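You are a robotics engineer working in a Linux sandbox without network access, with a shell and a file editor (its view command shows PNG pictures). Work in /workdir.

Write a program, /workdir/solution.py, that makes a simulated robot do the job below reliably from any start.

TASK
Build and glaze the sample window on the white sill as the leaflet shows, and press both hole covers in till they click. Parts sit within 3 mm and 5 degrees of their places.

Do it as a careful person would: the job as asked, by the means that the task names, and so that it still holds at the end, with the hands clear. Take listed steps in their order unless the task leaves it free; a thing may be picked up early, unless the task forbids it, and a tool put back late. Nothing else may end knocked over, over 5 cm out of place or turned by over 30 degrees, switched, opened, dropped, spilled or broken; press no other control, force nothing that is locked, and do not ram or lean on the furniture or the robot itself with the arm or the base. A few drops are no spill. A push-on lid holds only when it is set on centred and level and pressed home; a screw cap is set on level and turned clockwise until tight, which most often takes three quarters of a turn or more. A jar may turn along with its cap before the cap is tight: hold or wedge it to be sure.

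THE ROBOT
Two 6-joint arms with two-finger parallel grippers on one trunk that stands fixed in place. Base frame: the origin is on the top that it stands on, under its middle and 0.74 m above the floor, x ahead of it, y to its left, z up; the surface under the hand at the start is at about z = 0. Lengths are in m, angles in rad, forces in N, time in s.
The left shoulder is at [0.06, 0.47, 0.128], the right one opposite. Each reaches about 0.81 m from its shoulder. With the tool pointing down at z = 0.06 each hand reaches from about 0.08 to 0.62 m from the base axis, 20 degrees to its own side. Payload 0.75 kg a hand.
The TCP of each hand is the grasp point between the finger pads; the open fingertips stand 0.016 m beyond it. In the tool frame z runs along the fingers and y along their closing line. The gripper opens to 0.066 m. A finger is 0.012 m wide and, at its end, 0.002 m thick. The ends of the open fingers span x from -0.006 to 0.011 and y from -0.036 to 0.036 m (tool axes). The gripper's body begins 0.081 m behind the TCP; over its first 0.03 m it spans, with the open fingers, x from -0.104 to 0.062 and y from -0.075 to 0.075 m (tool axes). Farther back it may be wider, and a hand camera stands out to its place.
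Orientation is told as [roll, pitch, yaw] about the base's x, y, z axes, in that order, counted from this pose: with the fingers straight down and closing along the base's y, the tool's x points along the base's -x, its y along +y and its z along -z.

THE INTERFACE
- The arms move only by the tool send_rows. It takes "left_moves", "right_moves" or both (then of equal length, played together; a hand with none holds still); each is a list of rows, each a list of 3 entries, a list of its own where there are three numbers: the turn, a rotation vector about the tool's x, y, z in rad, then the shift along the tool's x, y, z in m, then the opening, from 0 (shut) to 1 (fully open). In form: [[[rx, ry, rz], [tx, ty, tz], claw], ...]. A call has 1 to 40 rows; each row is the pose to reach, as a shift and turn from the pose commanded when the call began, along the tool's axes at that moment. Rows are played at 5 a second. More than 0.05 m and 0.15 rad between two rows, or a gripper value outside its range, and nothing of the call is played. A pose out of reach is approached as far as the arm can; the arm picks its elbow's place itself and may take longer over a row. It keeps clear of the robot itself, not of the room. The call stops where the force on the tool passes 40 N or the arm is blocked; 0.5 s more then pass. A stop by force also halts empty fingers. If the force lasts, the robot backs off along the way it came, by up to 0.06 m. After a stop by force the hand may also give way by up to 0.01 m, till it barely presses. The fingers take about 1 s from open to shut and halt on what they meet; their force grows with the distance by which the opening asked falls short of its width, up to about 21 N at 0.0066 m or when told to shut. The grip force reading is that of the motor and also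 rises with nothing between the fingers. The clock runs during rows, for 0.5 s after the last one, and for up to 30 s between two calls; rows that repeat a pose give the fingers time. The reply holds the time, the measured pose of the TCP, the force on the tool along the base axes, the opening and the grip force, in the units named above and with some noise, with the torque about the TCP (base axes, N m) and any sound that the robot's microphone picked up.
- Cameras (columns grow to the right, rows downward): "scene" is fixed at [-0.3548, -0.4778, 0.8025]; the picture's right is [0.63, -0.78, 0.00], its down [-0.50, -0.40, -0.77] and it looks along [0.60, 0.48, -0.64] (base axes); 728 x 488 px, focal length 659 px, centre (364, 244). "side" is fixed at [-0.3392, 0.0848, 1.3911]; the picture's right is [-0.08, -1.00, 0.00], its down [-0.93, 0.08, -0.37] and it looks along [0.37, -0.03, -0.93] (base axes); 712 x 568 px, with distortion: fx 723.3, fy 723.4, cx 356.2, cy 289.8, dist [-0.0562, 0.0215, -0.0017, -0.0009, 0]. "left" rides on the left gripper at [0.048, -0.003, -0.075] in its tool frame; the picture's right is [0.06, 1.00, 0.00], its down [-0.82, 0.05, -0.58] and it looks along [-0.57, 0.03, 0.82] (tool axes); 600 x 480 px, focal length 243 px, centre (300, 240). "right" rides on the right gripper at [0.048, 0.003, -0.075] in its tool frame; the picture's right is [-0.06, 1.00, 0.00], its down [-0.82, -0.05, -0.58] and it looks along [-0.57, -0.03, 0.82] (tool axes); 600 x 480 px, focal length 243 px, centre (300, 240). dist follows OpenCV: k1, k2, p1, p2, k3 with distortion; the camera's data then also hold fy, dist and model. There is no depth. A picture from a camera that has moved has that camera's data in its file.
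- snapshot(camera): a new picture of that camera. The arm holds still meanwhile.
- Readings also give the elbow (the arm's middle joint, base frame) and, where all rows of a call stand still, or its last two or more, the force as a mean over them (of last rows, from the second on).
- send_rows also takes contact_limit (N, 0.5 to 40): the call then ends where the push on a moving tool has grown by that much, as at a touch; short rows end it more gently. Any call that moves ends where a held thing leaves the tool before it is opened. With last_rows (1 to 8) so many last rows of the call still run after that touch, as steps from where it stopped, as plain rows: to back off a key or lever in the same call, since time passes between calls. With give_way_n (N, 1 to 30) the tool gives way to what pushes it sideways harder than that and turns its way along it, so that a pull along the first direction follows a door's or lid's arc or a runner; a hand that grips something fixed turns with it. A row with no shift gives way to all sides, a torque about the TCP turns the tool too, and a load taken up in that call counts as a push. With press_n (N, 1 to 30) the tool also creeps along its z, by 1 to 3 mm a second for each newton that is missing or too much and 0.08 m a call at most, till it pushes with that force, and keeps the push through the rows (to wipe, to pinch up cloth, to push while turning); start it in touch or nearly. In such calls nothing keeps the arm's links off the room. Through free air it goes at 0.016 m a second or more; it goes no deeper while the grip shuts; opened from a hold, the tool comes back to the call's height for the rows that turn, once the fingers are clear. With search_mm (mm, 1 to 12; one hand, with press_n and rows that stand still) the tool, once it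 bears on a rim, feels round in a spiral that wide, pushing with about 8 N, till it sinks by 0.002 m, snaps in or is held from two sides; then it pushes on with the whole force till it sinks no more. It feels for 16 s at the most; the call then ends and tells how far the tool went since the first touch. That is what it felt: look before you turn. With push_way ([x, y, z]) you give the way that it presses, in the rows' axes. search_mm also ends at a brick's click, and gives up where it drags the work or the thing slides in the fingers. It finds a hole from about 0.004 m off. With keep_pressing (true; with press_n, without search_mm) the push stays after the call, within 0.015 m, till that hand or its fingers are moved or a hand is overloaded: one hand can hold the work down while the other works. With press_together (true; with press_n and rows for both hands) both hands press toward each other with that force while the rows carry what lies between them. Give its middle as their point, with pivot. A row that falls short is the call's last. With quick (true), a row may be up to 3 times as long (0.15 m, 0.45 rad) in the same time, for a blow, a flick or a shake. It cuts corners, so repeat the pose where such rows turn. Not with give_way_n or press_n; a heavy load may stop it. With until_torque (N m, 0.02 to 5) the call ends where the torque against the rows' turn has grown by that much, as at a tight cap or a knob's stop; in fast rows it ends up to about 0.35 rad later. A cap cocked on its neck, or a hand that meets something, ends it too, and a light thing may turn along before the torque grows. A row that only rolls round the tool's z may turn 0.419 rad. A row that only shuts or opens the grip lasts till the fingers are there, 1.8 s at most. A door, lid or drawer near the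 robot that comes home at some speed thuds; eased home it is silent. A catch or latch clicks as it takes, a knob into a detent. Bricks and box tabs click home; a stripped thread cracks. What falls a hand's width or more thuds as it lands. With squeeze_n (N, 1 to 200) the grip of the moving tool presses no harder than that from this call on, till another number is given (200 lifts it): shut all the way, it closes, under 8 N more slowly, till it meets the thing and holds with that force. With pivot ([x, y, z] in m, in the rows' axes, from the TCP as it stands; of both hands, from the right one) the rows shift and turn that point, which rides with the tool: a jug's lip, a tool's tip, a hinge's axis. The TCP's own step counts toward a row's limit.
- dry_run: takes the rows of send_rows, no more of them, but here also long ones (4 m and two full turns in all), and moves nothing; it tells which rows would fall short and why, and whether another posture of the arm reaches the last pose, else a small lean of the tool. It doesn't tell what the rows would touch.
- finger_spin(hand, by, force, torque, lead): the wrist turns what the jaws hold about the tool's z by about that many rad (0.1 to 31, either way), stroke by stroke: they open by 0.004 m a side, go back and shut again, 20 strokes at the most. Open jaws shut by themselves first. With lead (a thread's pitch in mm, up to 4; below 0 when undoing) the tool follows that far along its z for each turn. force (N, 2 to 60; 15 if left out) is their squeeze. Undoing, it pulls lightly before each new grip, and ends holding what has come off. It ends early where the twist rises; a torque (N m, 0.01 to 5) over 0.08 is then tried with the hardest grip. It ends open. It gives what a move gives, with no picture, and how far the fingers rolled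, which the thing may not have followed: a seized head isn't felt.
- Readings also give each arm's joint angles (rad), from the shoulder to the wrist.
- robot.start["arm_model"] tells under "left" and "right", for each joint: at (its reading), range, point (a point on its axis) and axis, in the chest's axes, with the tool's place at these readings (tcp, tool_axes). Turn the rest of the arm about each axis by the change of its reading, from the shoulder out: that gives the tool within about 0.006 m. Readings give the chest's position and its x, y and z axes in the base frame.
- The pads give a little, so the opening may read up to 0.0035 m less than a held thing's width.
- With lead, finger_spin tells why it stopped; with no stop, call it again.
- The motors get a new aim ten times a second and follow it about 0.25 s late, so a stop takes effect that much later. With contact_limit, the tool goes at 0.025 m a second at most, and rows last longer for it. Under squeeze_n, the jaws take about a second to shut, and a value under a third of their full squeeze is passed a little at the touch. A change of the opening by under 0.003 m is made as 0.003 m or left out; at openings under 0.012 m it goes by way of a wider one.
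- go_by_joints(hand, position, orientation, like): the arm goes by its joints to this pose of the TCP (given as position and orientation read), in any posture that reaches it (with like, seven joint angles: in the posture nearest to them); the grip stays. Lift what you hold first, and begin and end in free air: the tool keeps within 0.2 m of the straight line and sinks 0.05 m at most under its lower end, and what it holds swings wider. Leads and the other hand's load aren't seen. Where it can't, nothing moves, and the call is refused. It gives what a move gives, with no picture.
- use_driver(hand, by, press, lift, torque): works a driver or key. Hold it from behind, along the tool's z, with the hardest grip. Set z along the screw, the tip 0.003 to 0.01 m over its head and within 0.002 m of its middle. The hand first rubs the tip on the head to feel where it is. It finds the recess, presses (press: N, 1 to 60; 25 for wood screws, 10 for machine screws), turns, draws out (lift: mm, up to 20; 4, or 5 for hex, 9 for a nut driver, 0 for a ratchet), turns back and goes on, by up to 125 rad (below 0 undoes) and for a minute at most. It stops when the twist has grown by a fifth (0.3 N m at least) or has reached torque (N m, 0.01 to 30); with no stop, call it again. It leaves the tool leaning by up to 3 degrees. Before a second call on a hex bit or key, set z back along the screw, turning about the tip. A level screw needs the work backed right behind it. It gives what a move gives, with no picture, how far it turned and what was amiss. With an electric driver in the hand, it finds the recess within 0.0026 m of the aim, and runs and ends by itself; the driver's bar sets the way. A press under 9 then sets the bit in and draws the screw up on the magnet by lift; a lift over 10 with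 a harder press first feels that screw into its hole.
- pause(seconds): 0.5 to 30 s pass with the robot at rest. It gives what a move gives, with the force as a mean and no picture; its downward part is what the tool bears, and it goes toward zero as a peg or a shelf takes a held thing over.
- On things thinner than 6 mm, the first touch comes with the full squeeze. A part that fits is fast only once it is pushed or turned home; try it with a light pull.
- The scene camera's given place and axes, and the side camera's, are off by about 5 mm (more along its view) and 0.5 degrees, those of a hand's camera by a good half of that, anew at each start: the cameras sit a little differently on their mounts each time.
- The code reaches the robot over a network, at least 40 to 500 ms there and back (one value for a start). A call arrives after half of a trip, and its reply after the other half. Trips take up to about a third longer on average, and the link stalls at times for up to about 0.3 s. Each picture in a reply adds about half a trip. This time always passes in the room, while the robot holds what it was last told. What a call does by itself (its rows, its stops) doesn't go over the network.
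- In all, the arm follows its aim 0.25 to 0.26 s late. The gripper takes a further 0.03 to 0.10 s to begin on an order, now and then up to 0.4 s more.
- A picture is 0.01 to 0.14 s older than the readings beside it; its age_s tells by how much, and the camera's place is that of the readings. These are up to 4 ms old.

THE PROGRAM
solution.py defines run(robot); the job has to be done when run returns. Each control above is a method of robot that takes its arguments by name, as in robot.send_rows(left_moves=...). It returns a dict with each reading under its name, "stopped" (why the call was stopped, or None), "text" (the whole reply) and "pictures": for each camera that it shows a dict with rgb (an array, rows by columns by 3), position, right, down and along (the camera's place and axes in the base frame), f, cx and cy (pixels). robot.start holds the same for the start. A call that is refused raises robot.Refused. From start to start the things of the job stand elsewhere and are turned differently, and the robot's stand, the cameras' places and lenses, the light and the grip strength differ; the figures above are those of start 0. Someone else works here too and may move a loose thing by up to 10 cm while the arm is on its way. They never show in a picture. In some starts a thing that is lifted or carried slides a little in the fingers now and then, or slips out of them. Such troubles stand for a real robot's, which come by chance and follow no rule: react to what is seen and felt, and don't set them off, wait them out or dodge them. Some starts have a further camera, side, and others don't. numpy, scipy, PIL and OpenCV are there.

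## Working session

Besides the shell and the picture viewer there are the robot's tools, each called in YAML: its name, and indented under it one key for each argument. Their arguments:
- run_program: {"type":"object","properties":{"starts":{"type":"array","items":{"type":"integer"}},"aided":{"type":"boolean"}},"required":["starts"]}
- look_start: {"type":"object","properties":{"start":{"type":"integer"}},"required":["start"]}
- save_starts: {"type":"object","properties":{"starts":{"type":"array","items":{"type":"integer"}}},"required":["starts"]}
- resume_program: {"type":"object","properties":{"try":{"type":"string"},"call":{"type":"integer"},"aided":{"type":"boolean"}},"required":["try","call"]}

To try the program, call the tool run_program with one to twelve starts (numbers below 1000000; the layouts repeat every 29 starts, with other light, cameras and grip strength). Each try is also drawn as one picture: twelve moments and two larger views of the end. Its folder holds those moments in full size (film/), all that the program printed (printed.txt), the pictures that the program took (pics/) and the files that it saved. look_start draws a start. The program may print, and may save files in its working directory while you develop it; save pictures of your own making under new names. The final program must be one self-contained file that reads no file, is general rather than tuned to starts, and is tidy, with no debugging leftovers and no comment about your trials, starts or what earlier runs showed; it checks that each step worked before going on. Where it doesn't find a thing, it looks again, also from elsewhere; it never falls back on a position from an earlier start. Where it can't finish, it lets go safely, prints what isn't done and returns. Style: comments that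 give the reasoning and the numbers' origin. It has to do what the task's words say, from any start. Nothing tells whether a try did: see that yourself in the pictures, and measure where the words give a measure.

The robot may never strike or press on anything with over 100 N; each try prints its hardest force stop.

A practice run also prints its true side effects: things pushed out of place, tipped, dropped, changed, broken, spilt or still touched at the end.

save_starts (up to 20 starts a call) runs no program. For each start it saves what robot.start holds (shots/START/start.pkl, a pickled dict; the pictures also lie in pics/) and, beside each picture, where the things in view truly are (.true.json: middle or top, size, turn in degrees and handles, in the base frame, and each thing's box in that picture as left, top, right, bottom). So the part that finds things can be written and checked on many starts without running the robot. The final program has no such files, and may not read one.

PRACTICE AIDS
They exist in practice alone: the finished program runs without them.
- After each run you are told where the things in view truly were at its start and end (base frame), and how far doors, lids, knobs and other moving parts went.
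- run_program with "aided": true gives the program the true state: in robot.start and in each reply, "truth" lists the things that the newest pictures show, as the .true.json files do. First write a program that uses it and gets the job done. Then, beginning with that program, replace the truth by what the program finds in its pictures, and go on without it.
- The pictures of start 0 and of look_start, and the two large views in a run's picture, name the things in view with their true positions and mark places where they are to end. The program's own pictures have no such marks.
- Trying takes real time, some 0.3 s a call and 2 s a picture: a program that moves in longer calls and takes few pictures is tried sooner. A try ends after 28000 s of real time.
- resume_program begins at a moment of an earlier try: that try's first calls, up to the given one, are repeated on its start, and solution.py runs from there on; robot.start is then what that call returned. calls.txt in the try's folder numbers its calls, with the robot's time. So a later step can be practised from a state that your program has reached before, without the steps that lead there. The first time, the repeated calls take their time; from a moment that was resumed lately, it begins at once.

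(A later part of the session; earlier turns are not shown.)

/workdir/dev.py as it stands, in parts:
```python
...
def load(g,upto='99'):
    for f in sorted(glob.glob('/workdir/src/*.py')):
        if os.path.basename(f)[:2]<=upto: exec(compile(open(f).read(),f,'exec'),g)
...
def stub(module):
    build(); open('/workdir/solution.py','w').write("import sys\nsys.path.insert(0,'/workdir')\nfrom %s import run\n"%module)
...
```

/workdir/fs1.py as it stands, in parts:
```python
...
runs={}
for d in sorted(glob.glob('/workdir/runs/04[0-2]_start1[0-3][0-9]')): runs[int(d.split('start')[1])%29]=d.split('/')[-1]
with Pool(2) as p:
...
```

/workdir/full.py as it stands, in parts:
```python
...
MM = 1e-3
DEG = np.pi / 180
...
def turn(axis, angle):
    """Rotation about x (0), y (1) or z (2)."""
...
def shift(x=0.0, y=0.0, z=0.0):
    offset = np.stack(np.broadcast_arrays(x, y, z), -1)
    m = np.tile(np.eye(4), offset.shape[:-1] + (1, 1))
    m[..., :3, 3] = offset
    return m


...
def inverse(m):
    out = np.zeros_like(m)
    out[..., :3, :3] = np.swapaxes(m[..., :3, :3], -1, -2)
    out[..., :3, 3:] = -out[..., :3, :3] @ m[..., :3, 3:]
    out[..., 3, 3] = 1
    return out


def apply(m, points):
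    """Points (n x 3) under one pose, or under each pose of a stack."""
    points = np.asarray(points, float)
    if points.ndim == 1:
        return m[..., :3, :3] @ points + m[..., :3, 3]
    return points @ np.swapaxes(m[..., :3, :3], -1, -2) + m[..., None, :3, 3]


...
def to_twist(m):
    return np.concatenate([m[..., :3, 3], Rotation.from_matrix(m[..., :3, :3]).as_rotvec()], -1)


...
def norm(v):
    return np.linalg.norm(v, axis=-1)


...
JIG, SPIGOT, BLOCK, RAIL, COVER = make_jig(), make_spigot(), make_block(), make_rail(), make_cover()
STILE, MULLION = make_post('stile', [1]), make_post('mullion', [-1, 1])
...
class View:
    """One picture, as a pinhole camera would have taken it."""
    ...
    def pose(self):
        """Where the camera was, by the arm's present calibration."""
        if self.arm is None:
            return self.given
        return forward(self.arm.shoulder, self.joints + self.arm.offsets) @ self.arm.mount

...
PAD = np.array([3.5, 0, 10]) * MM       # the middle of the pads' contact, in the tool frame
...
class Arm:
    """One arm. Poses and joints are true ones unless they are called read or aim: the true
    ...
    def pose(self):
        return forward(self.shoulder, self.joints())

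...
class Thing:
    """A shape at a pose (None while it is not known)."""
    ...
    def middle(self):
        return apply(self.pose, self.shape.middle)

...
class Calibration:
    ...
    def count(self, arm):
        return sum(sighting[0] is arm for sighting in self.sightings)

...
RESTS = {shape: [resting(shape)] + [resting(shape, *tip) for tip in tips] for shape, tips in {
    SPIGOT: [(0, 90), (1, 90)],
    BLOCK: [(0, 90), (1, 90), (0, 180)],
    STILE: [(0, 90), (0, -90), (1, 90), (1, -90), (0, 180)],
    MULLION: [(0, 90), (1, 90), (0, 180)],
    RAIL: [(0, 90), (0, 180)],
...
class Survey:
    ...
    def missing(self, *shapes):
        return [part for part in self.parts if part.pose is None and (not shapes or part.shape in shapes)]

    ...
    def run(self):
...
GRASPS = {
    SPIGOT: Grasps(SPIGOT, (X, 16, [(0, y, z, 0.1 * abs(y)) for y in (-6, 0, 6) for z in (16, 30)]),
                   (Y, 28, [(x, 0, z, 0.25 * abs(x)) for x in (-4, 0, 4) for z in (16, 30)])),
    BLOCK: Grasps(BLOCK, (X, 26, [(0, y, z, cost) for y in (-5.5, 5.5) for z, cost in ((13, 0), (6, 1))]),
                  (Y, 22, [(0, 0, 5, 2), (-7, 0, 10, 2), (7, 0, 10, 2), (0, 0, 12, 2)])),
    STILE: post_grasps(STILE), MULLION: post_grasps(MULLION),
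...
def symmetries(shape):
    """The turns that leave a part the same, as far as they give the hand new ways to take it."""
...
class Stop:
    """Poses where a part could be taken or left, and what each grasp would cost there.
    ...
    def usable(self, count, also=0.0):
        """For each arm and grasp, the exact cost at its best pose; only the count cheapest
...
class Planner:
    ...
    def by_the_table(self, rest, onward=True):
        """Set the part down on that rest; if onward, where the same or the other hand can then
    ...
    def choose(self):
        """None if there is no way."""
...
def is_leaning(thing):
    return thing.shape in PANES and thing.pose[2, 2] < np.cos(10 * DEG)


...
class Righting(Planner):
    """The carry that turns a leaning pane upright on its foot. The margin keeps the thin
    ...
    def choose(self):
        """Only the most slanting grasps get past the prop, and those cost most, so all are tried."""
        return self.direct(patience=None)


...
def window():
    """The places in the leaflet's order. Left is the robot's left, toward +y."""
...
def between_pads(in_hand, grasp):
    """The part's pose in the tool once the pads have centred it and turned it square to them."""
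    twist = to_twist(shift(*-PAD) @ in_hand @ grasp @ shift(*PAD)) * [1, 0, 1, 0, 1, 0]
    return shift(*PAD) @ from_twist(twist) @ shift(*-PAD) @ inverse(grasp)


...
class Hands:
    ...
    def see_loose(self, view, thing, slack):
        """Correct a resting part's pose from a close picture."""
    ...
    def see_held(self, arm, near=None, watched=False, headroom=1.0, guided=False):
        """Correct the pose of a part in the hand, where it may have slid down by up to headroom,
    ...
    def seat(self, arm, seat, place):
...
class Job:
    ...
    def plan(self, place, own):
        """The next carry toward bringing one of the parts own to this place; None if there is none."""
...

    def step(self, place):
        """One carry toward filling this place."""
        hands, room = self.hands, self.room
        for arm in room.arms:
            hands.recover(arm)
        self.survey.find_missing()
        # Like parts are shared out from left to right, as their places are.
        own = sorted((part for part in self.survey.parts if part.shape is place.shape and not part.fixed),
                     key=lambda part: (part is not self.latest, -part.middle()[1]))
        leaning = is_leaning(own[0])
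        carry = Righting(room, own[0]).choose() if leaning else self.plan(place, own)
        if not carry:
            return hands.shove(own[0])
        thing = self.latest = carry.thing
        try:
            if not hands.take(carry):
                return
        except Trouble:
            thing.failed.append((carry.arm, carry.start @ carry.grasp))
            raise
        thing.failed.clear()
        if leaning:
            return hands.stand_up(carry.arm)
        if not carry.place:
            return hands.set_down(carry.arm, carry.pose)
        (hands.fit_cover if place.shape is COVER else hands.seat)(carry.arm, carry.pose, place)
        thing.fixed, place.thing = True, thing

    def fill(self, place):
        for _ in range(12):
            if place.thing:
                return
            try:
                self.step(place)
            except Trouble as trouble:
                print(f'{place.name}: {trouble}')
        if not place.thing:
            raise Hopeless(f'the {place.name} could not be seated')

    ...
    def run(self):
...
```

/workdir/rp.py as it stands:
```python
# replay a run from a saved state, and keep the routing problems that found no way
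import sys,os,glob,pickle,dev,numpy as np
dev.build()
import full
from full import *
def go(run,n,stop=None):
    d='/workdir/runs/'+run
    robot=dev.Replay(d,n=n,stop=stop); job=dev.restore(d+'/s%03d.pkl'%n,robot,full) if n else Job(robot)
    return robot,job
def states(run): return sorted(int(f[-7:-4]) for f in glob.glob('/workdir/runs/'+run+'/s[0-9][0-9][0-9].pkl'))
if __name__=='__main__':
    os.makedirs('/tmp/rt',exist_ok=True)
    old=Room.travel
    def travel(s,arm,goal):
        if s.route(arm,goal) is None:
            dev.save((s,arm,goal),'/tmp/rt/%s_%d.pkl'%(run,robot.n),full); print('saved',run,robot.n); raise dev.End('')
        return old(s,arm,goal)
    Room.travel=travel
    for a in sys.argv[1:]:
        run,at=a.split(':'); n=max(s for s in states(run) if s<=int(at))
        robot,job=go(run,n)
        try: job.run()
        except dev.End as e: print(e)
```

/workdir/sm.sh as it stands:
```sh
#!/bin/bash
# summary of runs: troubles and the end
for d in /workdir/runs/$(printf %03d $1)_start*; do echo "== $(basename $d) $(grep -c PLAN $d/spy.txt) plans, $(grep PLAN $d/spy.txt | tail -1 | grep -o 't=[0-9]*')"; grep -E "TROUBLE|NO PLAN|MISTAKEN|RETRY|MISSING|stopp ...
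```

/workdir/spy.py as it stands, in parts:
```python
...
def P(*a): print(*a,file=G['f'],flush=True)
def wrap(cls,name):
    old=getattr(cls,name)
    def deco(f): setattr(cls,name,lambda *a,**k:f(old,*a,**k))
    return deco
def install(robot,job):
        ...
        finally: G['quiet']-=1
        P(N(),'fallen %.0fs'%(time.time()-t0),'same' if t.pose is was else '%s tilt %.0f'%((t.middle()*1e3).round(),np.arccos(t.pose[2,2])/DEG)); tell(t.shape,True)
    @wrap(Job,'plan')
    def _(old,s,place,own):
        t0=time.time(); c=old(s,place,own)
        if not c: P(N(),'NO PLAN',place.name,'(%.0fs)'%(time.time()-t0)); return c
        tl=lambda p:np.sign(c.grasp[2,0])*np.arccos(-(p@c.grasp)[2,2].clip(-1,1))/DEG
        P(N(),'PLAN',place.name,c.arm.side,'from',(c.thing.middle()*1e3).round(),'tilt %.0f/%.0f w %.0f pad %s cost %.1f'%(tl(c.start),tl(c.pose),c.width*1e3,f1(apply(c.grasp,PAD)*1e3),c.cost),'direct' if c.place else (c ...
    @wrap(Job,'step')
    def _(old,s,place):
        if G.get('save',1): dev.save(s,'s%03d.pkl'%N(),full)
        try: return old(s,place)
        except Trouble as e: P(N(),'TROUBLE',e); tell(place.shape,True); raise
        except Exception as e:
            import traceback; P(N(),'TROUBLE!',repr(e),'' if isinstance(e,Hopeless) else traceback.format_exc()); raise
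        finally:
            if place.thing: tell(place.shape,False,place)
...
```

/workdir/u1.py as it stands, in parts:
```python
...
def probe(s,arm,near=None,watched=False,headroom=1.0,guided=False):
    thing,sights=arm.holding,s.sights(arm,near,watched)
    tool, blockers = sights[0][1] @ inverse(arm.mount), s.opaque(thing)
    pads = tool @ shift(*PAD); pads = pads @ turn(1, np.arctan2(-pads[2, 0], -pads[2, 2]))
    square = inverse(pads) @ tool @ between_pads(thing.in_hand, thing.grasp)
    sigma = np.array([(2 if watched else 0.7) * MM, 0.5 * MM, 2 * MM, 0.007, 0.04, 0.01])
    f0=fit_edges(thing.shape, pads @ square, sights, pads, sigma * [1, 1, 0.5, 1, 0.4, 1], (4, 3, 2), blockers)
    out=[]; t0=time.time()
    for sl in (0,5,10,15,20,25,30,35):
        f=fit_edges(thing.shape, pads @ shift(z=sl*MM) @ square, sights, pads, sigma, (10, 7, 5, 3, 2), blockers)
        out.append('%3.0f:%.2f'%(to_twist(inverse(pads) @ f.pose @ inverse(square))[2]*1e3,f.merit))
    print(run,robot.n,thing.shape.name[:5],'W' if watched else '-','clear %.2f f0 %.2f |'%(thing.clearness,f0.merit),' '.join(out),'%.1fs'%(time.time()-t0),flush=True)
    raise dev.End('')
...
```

View /workdir/v/a.png

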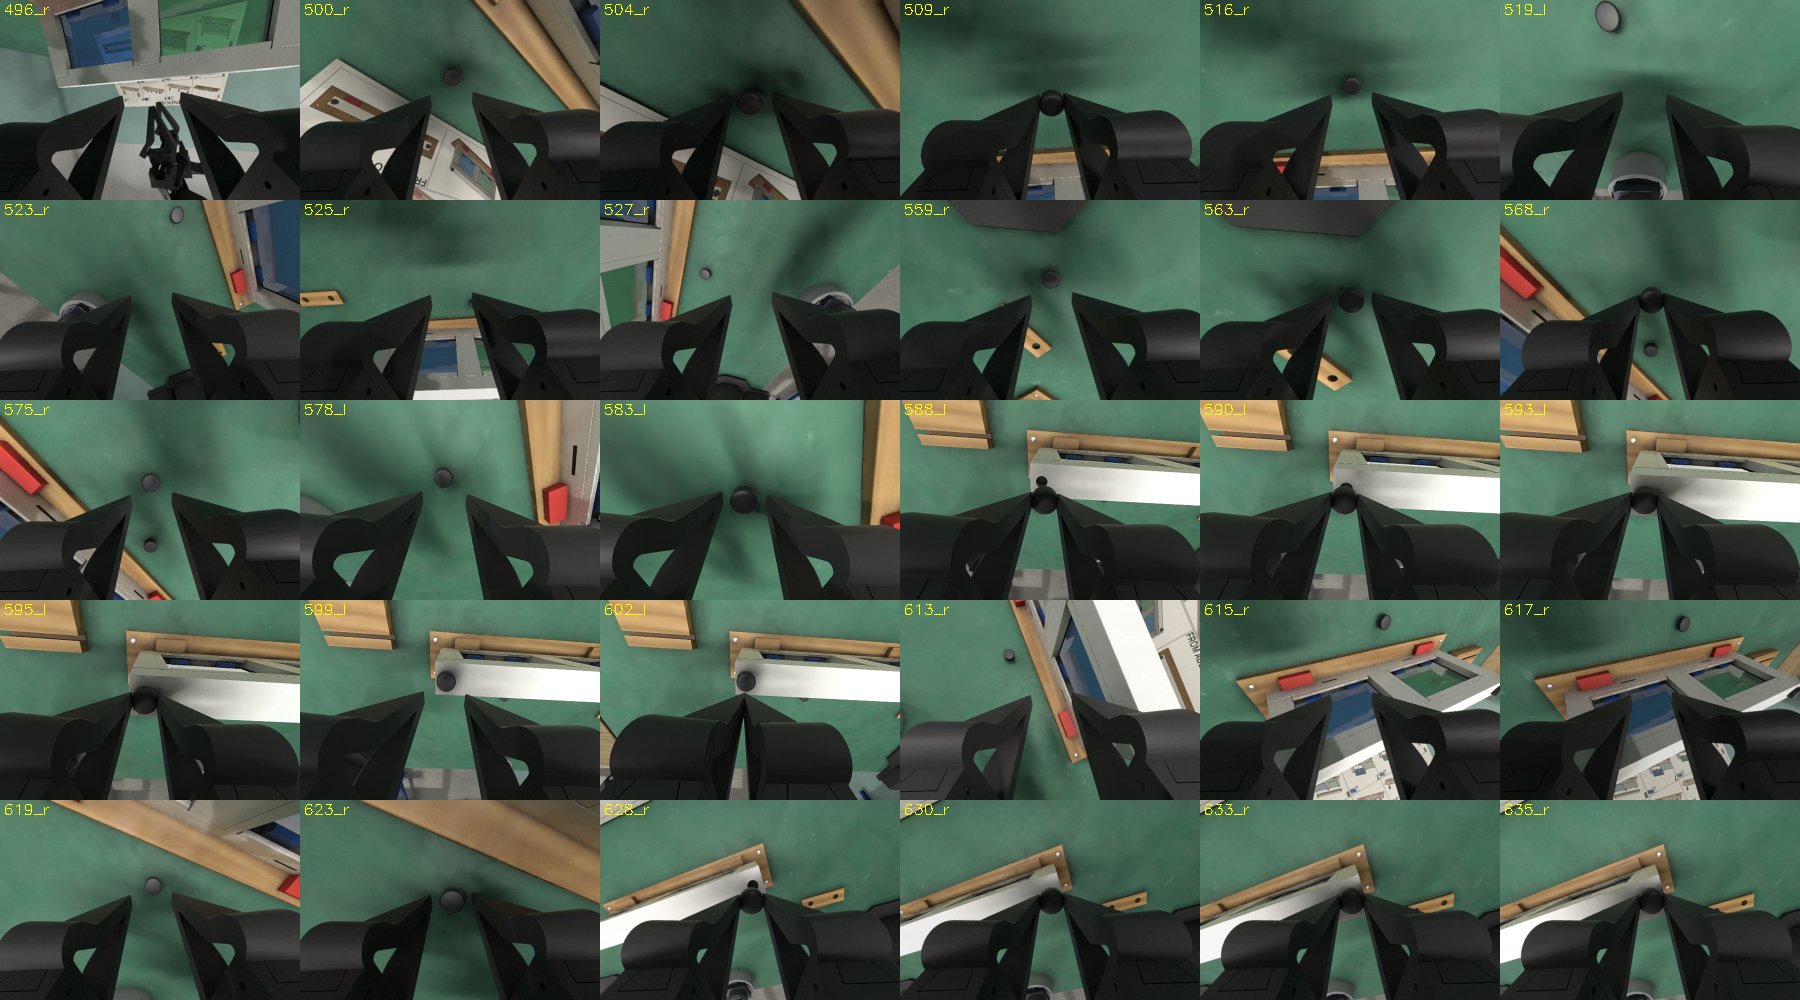

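```bash
cd /workdir && python - <<'EOF'
def rep(f,a,b):
    s=open(f).read(); assert s.count(a)==1,(f,a,s.count(a)); open(f,'w').write(s.replace(a,b))
J='src/95_job.py'
rep(J,'''    def step(self, place):
        """One carry toward filling this place."""
''','''    def own_parts(self, shape):
        """Like parts are shared out from left to right, as their places are."""
        return sorted((part for part in self.survey.parts if part.shape is shape and not part.fixed),
                      key=lambda part: (part is not self.latest, -part.middle()[1]))

    def rescue(self):
        """A cover that stands between the sill and the leaflet may be walled in by the finished
        window. This is the carry that takes it into the open beforehand; None if none is needed."""
        room, now = self.room, self.room.things
        to_come = [Thing(place.shape, self.survey.jig.pose @ place.pose) for place in self.places if not place.thing]
        for cover, place in zip(self.own_parts(COVER), self.places[-2:]):
            planner = self.planner(cover, place)
            room.things = [thing for thing in now if thing.fixed] + to_come + [cover]
            # 6 mm is what a hand may stray from its path.
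            later = Stop(room, cover, GRASPS[COVER], cover.pose @ symmetries(COVER), 0.015, margin=6 * MM)
            walled_in = not np.isfinite(later.usable(5)).any()
            room.things = now + to_come
            carry = walled_in and planner.by_the_table(RESTS[COVER][0])
            room.things = now
            if carry:
                return carry
        return None

    def step(self, place, foresee):
        """One carry toward filling this place or, with foresee, toward keeping the covers in reach."""
''')
rep(J,'''        # Like parts are shared out from left to right, as their places are.
        own = sorted((part for part in self.survey.parts if part.shape is place.shape and not part.fixed),
                     key=lambda part: (part is not self.latest, -part.middle()[1]))
        leaning = is_leaning(own[0])
        carry = Righting(room, own[0]).choose() if leaning else self.plan(place, own)
''','''        own = self.own_parts(place.shape)
        leaning = is_leaning(own[0])
        carry = Righting(room, own[0]).choose() if leaning else (foresee and self.rescue()) or self.plan(place, own)
''')
rep(J,'''        for _ in range(12):
            if place.thing:
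                return
            try:
                self.step(place)
''','''        for attempt in range(12):
            if place.thing:
                return
            try:
                self.step(place, foresee=place.shape is STILE and attempt < 3)      # the first tall parts
''')
s=open('spy.py').read()
s=s.replace("def _(old,s,place):\n        if G.get('save',1)","def _(old,s,place,**k):\n        if G.get('save',1)").replace("try: return old(s,place)\n","try: return old(s,place,**k)\n")
s=s.replace("    @wrap(Job,'step')","""    @wrap(Job,'rescue')
    def _(old,s):
        t0=time.time(); c=old(s)
        P(N(),'PLAN RESCUE' if c else 'no rescue',*((c.arm.side,(c.thing.middle()*1e3).round(),'to',(c.pose[:2,3]*1e3).round(),'cost %.1f'%c.cost) if c else ()),'(%.0fs, t=%.0f)'%(time.time()-t0,time.time()-G['t0'])); return c
    @wrap(Job,'step')""")
open('spy.py','w').write(s)
EOF
cat > fs3.py <<'EOF'
# the rescue on the state before the first stile, in every layout
import sys,glob,dev,numpy as np,os,re,time
from multiprocessing import Pool
import rp,full
from full import *
Arm.allowed=lambda s,g:True
def one(run):
    at=[int(l.split()[0]) for l in open('/workdir/runs/%s/spy.txt'%run) if 'PLAN left stile' in l][0]
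    robot,job=rp.go(run,max(s for s in rp.states(run) if s<=at)); t0=time.time()
    if job.survey.missing(): return run+' missing'
    c=job.rescue(); out='%s L%d %.0fs '%(run[-3:],int(run.split('start')[1])%29,time.time()-t0)
    if c:
        out+='%s %s -> %s cost %.1f'%(c.arm.side,(c.thing.middle()*1e3).round(),(c.pose[:2,3]*1e3).round(),c.cost)
        c.thing.pose=c.pose; job.latest=c.thing; out+=' again: %s'%bool(job.rescue())
    return out
runs=[d.split('/')[-1] for d in sorted(glob.glob('/workdir/runs/04[0-2]_start1[0-3][0-9]'))]
with Pool(2) as p: print('\n'.join(o+';' if len(o)>14 else o for o in p.imap(one,runs)).replace(' \n',', '))
EOF
timeout 570 python fs3.py; awk 'length>120' full.py | wc -l
```

```text
101 L14 3s, 102 L15 11s right [ 411. -106.    8.] -> [210.  90.] cost 2.1 again: False;
103 L16 0s, 104 L17 0s, 105 L18 1s, 106 L19 1s, 107 L20 2s, 108 L21 0s, 109 L22 2s, 110 L23 0s, 111 L24 1s, 112 L25 0s, 113 L26 0s, 114 L27 1s, 115 L28 0s, 116 L0 0s, 117 L1 10s, 118 L2 0s, 119 L3 0s, 120 L4 0s, 121 L5 0s, 115 L28 0s, 122 L6 2s, 123 L7 1s, 124 L8 0s, 125 L9 1s, 126 L10 0s, 127 L11 0s, 128 L12 0s, 129 L13 2s, 130 L14 3s, 131 L15 11s right [ 412. -105.    8.] -> [  90. -150.] cost 2.1 again: False;
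132 L16 0s 
0
```

```bash
cd /workdir && ls runs/055_start2098/pics | grep png | tail -48 | tr '\n' ' '; cat > mk7.py <<'EOF'
import json,glob,cv2,numpy as np,sys
run,k=sys.argv[1],int(sys.argv[2]); t=[]
for f in sorted(glob.glob('/workdir/runs/%s/pics/*.png'%run))[-k:]:
    im=cv2.imread(f)[110:290,210:390]; im=np.ascontiguousarray((255*(im/255.)**.7).astype(np.uint8)); cv2.putText(im,f.split('/')[-1][:5],(3,14),0,.5,(0,255,255),1); t.append(im)
while len(t)%10: t.append(t[0]*0)
cv2.imwrite('v/a.png',np.vstack([np.hstack(t[i:i+10]) for i in range(0,len(t),10)]))
EOF
python mk7.py 055_start2098 40
```

```text
473_left.png 477_right.png 478_left.png 482_left.png 487_left.png 492_left.png 494_left.png 497_left.png 499_left.png 503_left.png 506_left.png 529_right.png 533_right.png 538_right.png 540_right.png 543_right.png 545_right.png 547_right.png 551_right.png 553_right.png 555_right.png 558_right.png 560_right.png 562_right.png 565_right.png 567_right.png 569_right.png 572_right.png 574_right.png 576_right.png 580_right.png 582_right.png 584_right.png 587_right.png 589_right.png 591_right.png 594_right.png 596_right.png 598_right.png 605_right.png 607_right.png 611_right.png 617_right.png 619_right.png 622_right.png 624_right.png 628_right.png 631_right.png 
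```

View /workdir/v/a.png

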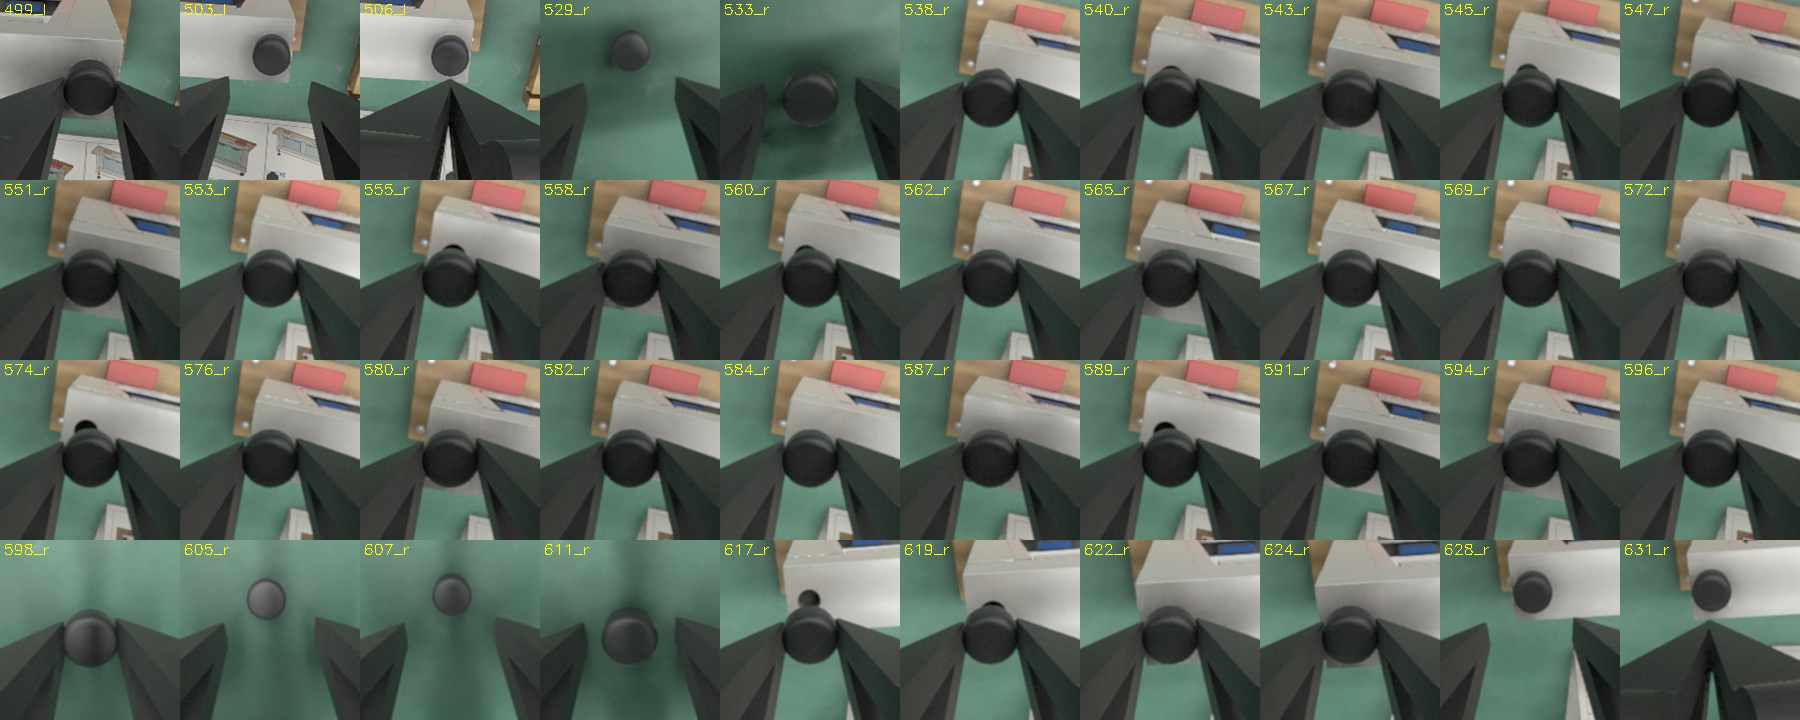

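```bash
cd /workdir && python -c "import dev; dev.stub('y1')" && cat solution.py | tail -1
```

```text
from y1 import run
```

run_program:
  starts: [2098,2103,160]
  aided: true

```text
start 2098: the program ran to its end; ended at 816 s after 515 calls; force stops 0; side effects: none; picture: runs/056_start2098/film.png
truly, at the start (base frame, m): frame spigot middle [0.132, -0.189, 0.023], turned -40.0 degrees; white window stile middle [0.541, -0.372, 0.052], turned 158.0 degrees; frame spigot middle [0.169, -0.132, 0.023], turned 154.0 degrees; white window mullion middle [0.4, -0.558, 0.052], turned 27.0 degrees; frame spigot middle [0.349, -0.335, 0.023], turned 53.0 degrees; white window stile middle [0.525, -0.244, 0.052], turned -46.0 degrees; blue setting block middle [0.23, 0.113, 0.009], turned 5.0 degrees; blue setting block middle [0.427, 0.125, 0.009], turned -76.0 degrees; blue setting block middle [0.174, 0.06, 0.009], turned 79.0 degrees; blue setting block middle [0.232, 0.335, 0.009], turned -6.0 degrees; green tinted pane middle [0.371, 0.315, 0.055], turned -90.0 degrees; blue tinted pane middle [0.431, 0.315, 0.055], turned -90.0 degrees; white head rail middle [0.251, -0.167, 0.019], turned 101.0 degrees; black hole cover middle [0.127, -0.061, 0.008], turned 16.0 degrees; black hole cover middle [0.218, -0.47, 0.008], turned 64.0 degrees; leaflet middle [0.579, 0.047, 0.133], turned -93.0 degrees
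truly, at the end (base frame, m): frame spigot middle [0.341, -0.03, 0.043], turned -91.0 degrees; white window stile middle [0.341, -0.205, 0.092], turned 90.0 degrees; frame spigot middle [0.341, 0.148, 0.043], turned 90.0 degrees; white window mullion middle [0.341, -0.031, 0.092], turned 90.0 degrees; frame spigot middle [0.341, -0.208, 0.043], turned 90.0 degrees; white window stile middle [0.341, 0.143, 0.092], turned -90.0 degrees; blue setting block middle [0.341, -0.082, 0.044], turned -90.0 degrees; blue setting block middle [0.341, 0.021, 0.044], turned 90.0 degrees; blue setting block middle [0.341, -0.156, 0.044], turned 90.0 degrees; blue setting block middle [0.341, 0.096, 0.044], turned 90.0 degrees; green tinted pane middle [0.342, 0.058, 0.092], turned -90.0 degrees; blue tinted pane middle [0.342, -0.12, 0.092], turned -90.0 degrees; white head rail middle [0.341, -0.031, 0.148], turned -90.0 degrees; black hole cover middle [0.341, 0.147, 0.167], turned 64.0 degrees; black hole cover middle [0.341, -0.209, 0.167], turned 85.0 degrees; tongued end channel middle [0.251, 0.806, 0.043], turned -86.0 degrees
The window is built and both covers have clicked.

start 2103: the program ran to its end; ended at 917 s after 552 calls; force stops 0; side effects: none; picture: runs/056_start2103/film.png
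truly, at the start (base frame, m): frame spigot middle [0.456, -0.216, 0.023], turned -176.0 degrees; white window stile middle [0.418, 0.08, 0.052], turned -116.0 degrees; frame spigot middle [0.399, -0.33, 0.023], turned -17.0 degrees; white window mullion middle [0.02, -0.249, 0.052], turned 0.0 degrees; frame spigot middle [0.147, -0.342, 0.023], turned 99.0 degrees; white window stile middle [0.286, -0.32, 0.052], turned 46.0 degrees; blue setting block middle [0.422, 0.237, 0.009], turned -124.0 degrees; blue setting block middle [0.263, 0.013, 0.009], turned -126.0 degrees; blue setting block middle [0.245, 0.198, 0.009], turned 143.0 degrees; blue setting block middle [0.234, 0.366, 0.009], turned -50.0 degrees; green tinted pane middle [0.371, 0.365, 0.055], turned -90.0 degrees; blue tinted pane middle [0.431, 0.365, 0.055], turned -90.0 degrees; white head rail middle [0.126, 0.094, 0.019], turned -79.0 degrees; black hole cover middle [0.414, -0.109, 0.008], turned 90.0 degrees; black hole cover middle [0.465, -0.304, 0.008], turned 19.0 degrees; leaflet middle [0.564, 0.054, 0.133], turned -90.0 degrees
truly, at the end (base frame, m): white window stile middle [0.341, 0.194, 0.092], turned -90.0 degrees; frame spigot middle [0.341, 0.02, 0.043], turned -90.0 degrees; white window mullion middle [0.341, 0.021, 0.092], turned 90.0 degrees; frame spigot middle [0.341, -0.158, 0.043], turned -90.0 degrees; white window stile middle [0.342, -0.153, 0.092], turned 90.0 degrees; blue setting block middle [0.341, 0.072, 0.044], turned 90.0 degrees; blue setting block middle [0.341, -0.106, 0.044], turned 90.0 degrees; blue setting block middle [0.341, -0.032, 0.044], turned 90.0 degrees; blue setting block middle [0.341, 0.146, 0.044], turned -90.0 degrees; green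 tinted pane middle [0.341, 0.11, 0.092], turned -90.0 degrees; blue tinted pane middle [0.341, -0.069, 0.092], turned -90.0 degrees; white head rail middle [0.341, 0.021, 0.148], turned -90.0 degrees; black hole cover middle [0.341, 0.199, 0.167], turned 78.0 degrees; black hole cover middle [0.341, -0.157, 0.167], turned 142.0 degrees
setting block 3: the setting block is not where it was
The window is built and both covers have clicked.

start 160: the program ran to its end; ended at 908 s after 543 calls; force stops 0; side effects: none; picture: runs/056_start160/film.png
truly, at the start (base frame, m): frame spigot middle [0.456, -0.217, 0.023], turned -176.0 degrees; white window stile middle [0.418, 0.08, 0.052], turned -116.0 degrees; frame spigot middle [0.399, -0.331, 0.023], turned -17.0 degrees; white window mullion middle [0.019, -0.249, 0.052], turned 0.0 degrees; frame spigot middle [0.147, -0.342, 0.023], turned 99.0 degrees; white window stile middle [0.286, -0.32, 0.052], turned 46.0 degrees; blue setting block middle [0.423, 0.236, 0.009], turned -124.0 degrees; blue setting block middle [0.263, 0.013, 0.009], turned -126.0 degrees; blue setting block middle [0.245, 0.198, 0.009], turned 143.0 degrees; blue setting block middle [0.234, 0.366, 0.009], turned -50.0 degrees; green tinted pane middle [0.371, 0.365, 0.055], turned -90.0 degrees; blue tinted pane middle [0.431, 0.365, 0.055], turned -90.0 degrees; white head rail middle [0.126, 0.094, 0.019], turned -79.0 degrees; black hole cover middle [0.414, -0.109, 0.008], turned 90.0 degrees; black hole cover middle [0.465, -0.304, 0.008], turned 19.0 degrees; leaflet middle [0.564, 0.054, 0.133], turned -90.0 degrees
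truly, at the end (base frame, m): frame spigot middle [0.341, 0.198, 0.043], turned -90.0 degrees; white window stile middle [0.341, 0.194, 0.092], turned -90.0 degrees; frame spigot middle [0.341, 0.02, 0.043], turned -90.0 degrees; white window mullion middle [0.341, 0.02, 0.092], turned 90.0 degrees; frame spigot middle [0.341, -0.158, 0.043], turned -90.0 degrees; white window stile middle [0.342, -0.153, 0.092], turned 90.0 degrees; blue setting block middle [0.341, 0.072, 0.044], turned 90.0 degrees; blue setting block middle [0.341, -0.106, 0.044], turned 91.0 degrees; blue setting block middle [0.341, -0.032, 0.044], turned 90.0 degrees; blue setting block middle [0.341, 0.146, 0.044], turned 90.0 degrees; green tinted pane middle [0.34, 0.109, 0.092], turned -90.0 degrees; blue tinted pane middle [0.341, -0.07, 0.092], turned -90.0 degrees; white head rail middle [0.341, 0.02, 0.148], turned -90.0 degrees; black hole cover middle [0.34, 0.198, 0.167], turned -6.0 degrees; black hole cover middle [0.342, -0.158, 0.167], turned 94.0 degrees
setting block 1: the setting block is not where it was
The window is built and both covers have clicked.
```

```bash
cd /workdir && cp old/solution_055.py solution.py; ./sm.sh 56 170 14; grep -E "RESCUE|PLAN.*cover" runs/056_*/spy.txt | cut -c1-190
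```

```text
== 056_start160 18 plans, t=593
191 TROUBLE the setting block is not where it was
== 056_start2098 16 plans, t=549
== 056_start2103 18 plans, t=607
205 RETRY setting block 1 [1.5 0.5 5.5 -0.5 -1.2 0.3]
242 TROUBLE the setting block is not where it was
runs/056_start160/spy.txt:286 PLAN RESCUE right [ 412. -106.    8.] to [210.  90.] cost 2.1 (12s, t=341)
runs/056_start160/spy.txt:475 PLAN left hole cover left from [212.  93.   8.] tilt 0/0 w 21 pad [0.0 0.0 14.0] cost 0.5 direct (2s, t=552)
runs/056_start160/spy.txt:507 PLAN right hole cover right from [ 463. -300.    9.] tilt 0/0 w 21 pad [0.0 0.0 14.0] cost 0.5 direct (1s, t=593)
runs/056_start2098/spy.txt:439 PLAN left hole cover left from [128. -64.   8.] tilt 0/0 w 21 pad [0.0 0.0 14.0] cost 0.5 direct (1s, t=508)
runs/056_start2098/spy.txt:483 PLAN right hole cover right from [ 217. -473.    8.] tilt 7/8 w 21 pad [0.0 0.0 14.0] cost 0.6 direct (2s, t=549)
runs/056_start2103/spy.txt:293 PLAN RESCUE right [ 411. -105.    8.] to [210. 120.] cost 2.1 (12s, t=347)
runs/056_start2103/spy.txt:486 PLAN left hole cover left from [211. 119.   8.] tilt 0/0 w 21 pad [0.0 0.0 14.0] cost 0.5 direct (2s, t=562)
runs/056_start2103/spy.txt:518 PLAN right hole cover right from [ 464. -300.    9.] tilt -0/-0 w 21 pad [0.0 0.0 14.0] cost 0.5 direct (1s, t=607)
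```

```bash
cd /workdir && cat > mk8.py <<'EOF'
import sys,json,glob,dev,numpy as np,cv2
import rp
from full import *
import full
S=np.array([1e3]*3+[1/DEG]*3); np.set_printoptions(precision=1,suppress=True,linewidth=200)
def pic(n):
    f=glob.glob('/workdir/runs/055_start2098/pics/%03d_*.png'%n)[0]; d=json.load(open(f[:-4]+'.json')); d['rgb']=cv2.imread(f)[...,::-1].copy(); return d
run='056_start2098'; robot,job=rp.go(run,max(s for s in rp.states(run) if s<=483)); arm=job.room.arms[1]; H=job.hands
cover=job.own_parts(COVER)[0]; place=job.places[-1]; seat=job.survey.jig.pose@place.pose
class A(Arm):
    gap=0.02; q=None
    def read_joints(s): return np.zeros(6) if s.q is None else s.q
    def look(s):
        v=View(pic(s.n),s); s.q=v.joints; s.v=v; return v
arm.__class__=A; tiles=[]
def draw(n,pose):
    v=arm.v; im=dev.draw(vars(full),v,v.pose,COVER,pose,sc=4); im=im[150*4:260*4,245*4:355*4]; im=np.ascontiguousarray((255*(im/255.)**.6).astype(np.uint8)); cv2.putText(im,str(n),(3,20),0,.7,(0,255,255),2); tiles.append(im)
def go(grab,ns,where,show):
    arm.holding=None; cover.in_hand=None; cover.pose=shift(*where); A.gap=.035; arm.n=grab; v=arm.look(); H.see_loose(v,cover,6*MM)
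    tool=arm.pose(); print('grasp tilt %.1f'%(np.arccos(-tool[2,2])/DEG),'pad in cover',apply(inverse(cover.pose)@tool,PAD)*1e3)
    y=tool[:3,1]; cover.pose=shift(*cover.pose[:3,3])@turn(2,np.arctan2(y[1],y[0]))
    G=GRASPS[COVER]; k=min(range(len(G.tools)),key=lambda k:norm(to_twist(inverse(cover.pose@G.tools[k])@tool)*[30,30,30,1,1,1]))
    arm.holding=cover; cover.grasp=G.tools[k]; cover.in_hand=between_pads(inverse(tool)@cover.pose,cover.grasp); first=cover.in_hand; A.gap=.02
    for n in ns:
        arm.n=n; arm.look()
        try: r=H.see_held(arm,apply(seat,[0,0,place.entry]),False,1.0)
        except Trouble as e: print(n,e); continue
        p=r@arm.pose()@cover.in_hand
        print(n,'tool tilt %.1f'%(np.arccos(-arm.pose()[2,2])/DEG),'clear %.2f'%cover.clearness,'slid',(to_twist(shift(*-PAD)@cover.in_hand@inverse(first)@shift(*PAD))*S)[[0,2,4]],'at',(p-seat)[:3,3]*1e3,'cover tilt %.1f'%(np.arccos(p[2,2])/DEG),'corr',(apply(r,seat[:3,3])-seat[:3,3])*1e3)
        if n in show: draw(n,arm.pose()@cover.in_hand)
go(533,[538,540,543,545,547,551,553,555,558,560,562,565],(.217,-.473,0),(538,540,543,555))
arm.n=611; v=arm.look(); p=apply(arm.pose(),PAD)
go(611,[617,619,622,624],(p[0],p[1],0),(617,619,622,624))
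cv2.imwrite('v/a.png',np.vstack([np.hstack(tiles[:4]),np.hstack(tiles[4:8])]))
EOF
python mk8.py; grep -n "def make_cover" -A22 src/20_shapes.py
```

```text
grasp tilt 7.3 pad in cover [ 0.   0.1 13.4]
538 tool tilt 7.6 clear 0.66 slid [-0.7  0.  -0.1] at [-4.2 -3.  37.2] cover tilt 1.1 corr [-1.2  1.1  0.4]
540 tool tilt 7.7 clear 0.71 slid [-0.9  0.4 -0.2] at [ 4.3  0.3 18.4] cover tilt 1.0 corr [1.5 0.8 0.3]
543 tool tilt 6.2 clear 0.83 slid [-1.2  0.7 -0.3] at [-1.6  0.1  4.1] cover tilt 1.6 corr [-1.1  0.9 -0.3]
545 tool tilt 5.9 clear 0.83 slid [-1.3  0.9 -0.3] at [-1.   1.4 29.1] cover tilt 2.1 corr [-1.1  1.   0.2]
547 tool tilt 8.1 clear 0.84 slid [-1.4  1.1 -0.4] at [ 3.8 -1.1 17.9] cover tilt 1.2 corr [1.5 0.9 0. ]
551 tool tilt 6.3 clear 0.89 slid [-1.3  1.  -0.4] at [-2.4 -0.1  4. ] cover tilt 1.7 corr [-1.1  1.1  0.1]
553 tool tilt 6.1 clear 0.92 slid [-1.5  1.2 -0.5] at [-3.2 -0.3 27.2] cover tilt 2.0 corr [-1.2  1.3  0.1]
555 tool tilt 8.0 clear 0.86 slid [-1.4  1.2 -0.5] at [ 4.9 -0.5 19.7] cover tilt 0.8 corr [1.  0.8 0.3]
558 tool tilt 6.8 clear 0.88 slid [-1.4  1.  -0.5] at [-0.8  1.5  3.8] cover tilt 1.4 corr [-1.1  0.7  0.3]
560 tool tilt 6.7 clear 0.85 slid [-1.3  1.  -0.6] at [-0.6  2.3 25.8] cover tilt 1.6 corr [-1.2  1.   0.2]
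562 tool tilt 8.5 clear 0.90 slid [-1.5  1.2 -0.6] at [-0.9 -2.5 18.1] cover tilt 0.3 corr [-1.2  1.1  0.4]
565 tool tilt 6.5 clear 0.91 slid [-1.3  1.  -0.6] at [-5.6  2.2  4. ] cover tilt 1.8 corr [-1.2  0.7  0.1]
grasp tilt 0.3 pad in cover [ 0.3  0.4 13.8]
617 tool tilt 0.2 clear 0.87 slid [ 0.   0.6 -0. ] at [-1.2  0.9 37.5] cover tilt 0.5 corr [-1.1  0.9 -0.2]
619 tool tilt 0.4 clear 0.85 slid [ 0.1  0.6 -0.1] at [-0.6 -0.9 18.5] cover tilt 0.3 corr [-1.3  0.8  0.2]
622 tool tilt 0.8 clear 0.91 slid [ 0.1  0.5 -0.1] at [ 0.3 -0.1  1.6] cover tilt 0.2 corr [-0.7  0.9  0.7]
624 tool tilt 0.8 clear 0.94 slid [ 0.1  0.5 -0.2] at [ 0.1 -0.1 -0.4] cover tilt 0.2 corr [-0.8  0.8  0.9]
196:def make_cover():
197-    head = circle(0, 0, COVER_TOP, 9.6) + circle(0, 0, 15, 10.5) + circle(0, 0, COVER_STEM, 10.5)
198-    stem = circle(0, 0, COVER_STEM, 6.1) + circle(0, 0, 3, 6.1) + circle(0, 0, 0, 5.3)
199-    return Shape('hole cover', [], [box(-7, 7, -7, 7, 9, 15)], patch(BLACK, (-6, 0, 6), (-6, 0, 6), (9, 15)),
200-                 [box(-10.5, 10.5, -10.5, 10.5, 0, COVER_TOP)], [head, stem])
201-
202-
203-RACK_SLOT_X, RACK_FLOOR = 30.0, 6.0
204-
205-
206-def make_rack():
207-    """The wooden block whose two slots run along y."""
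208-    size = (-50, 50, -60, 60, 0, 30)
209-    # The panes tint most of the wood, so the outline on the table has to tell where it is.
210-    marks = (patch(WOOD, (-44, 0, 44), (-45, 0, 45), [28]) + patch(NOT_TABLE, (-46, -12, 12, 46), (-56, 56), [2])
211-             + patch(NOT_TABLE, (-46, 46), (-20, 20), [2])
212-             + patch(TABLE, (-55, 55), (-50, 0, 50), [0]) + patch(TABLE, (-12, 0, 12), (-65, 65), [0]))
213-    return Shape('rack', box_edges(*size), [box(*size)], marks)
214-
215-
216-def make_tray():
217-    """The small wooden plate with two holes. It takes no part in the job, but is in the way."""
218-    size = (-16, 16, -50, 50, 0, 8)
```

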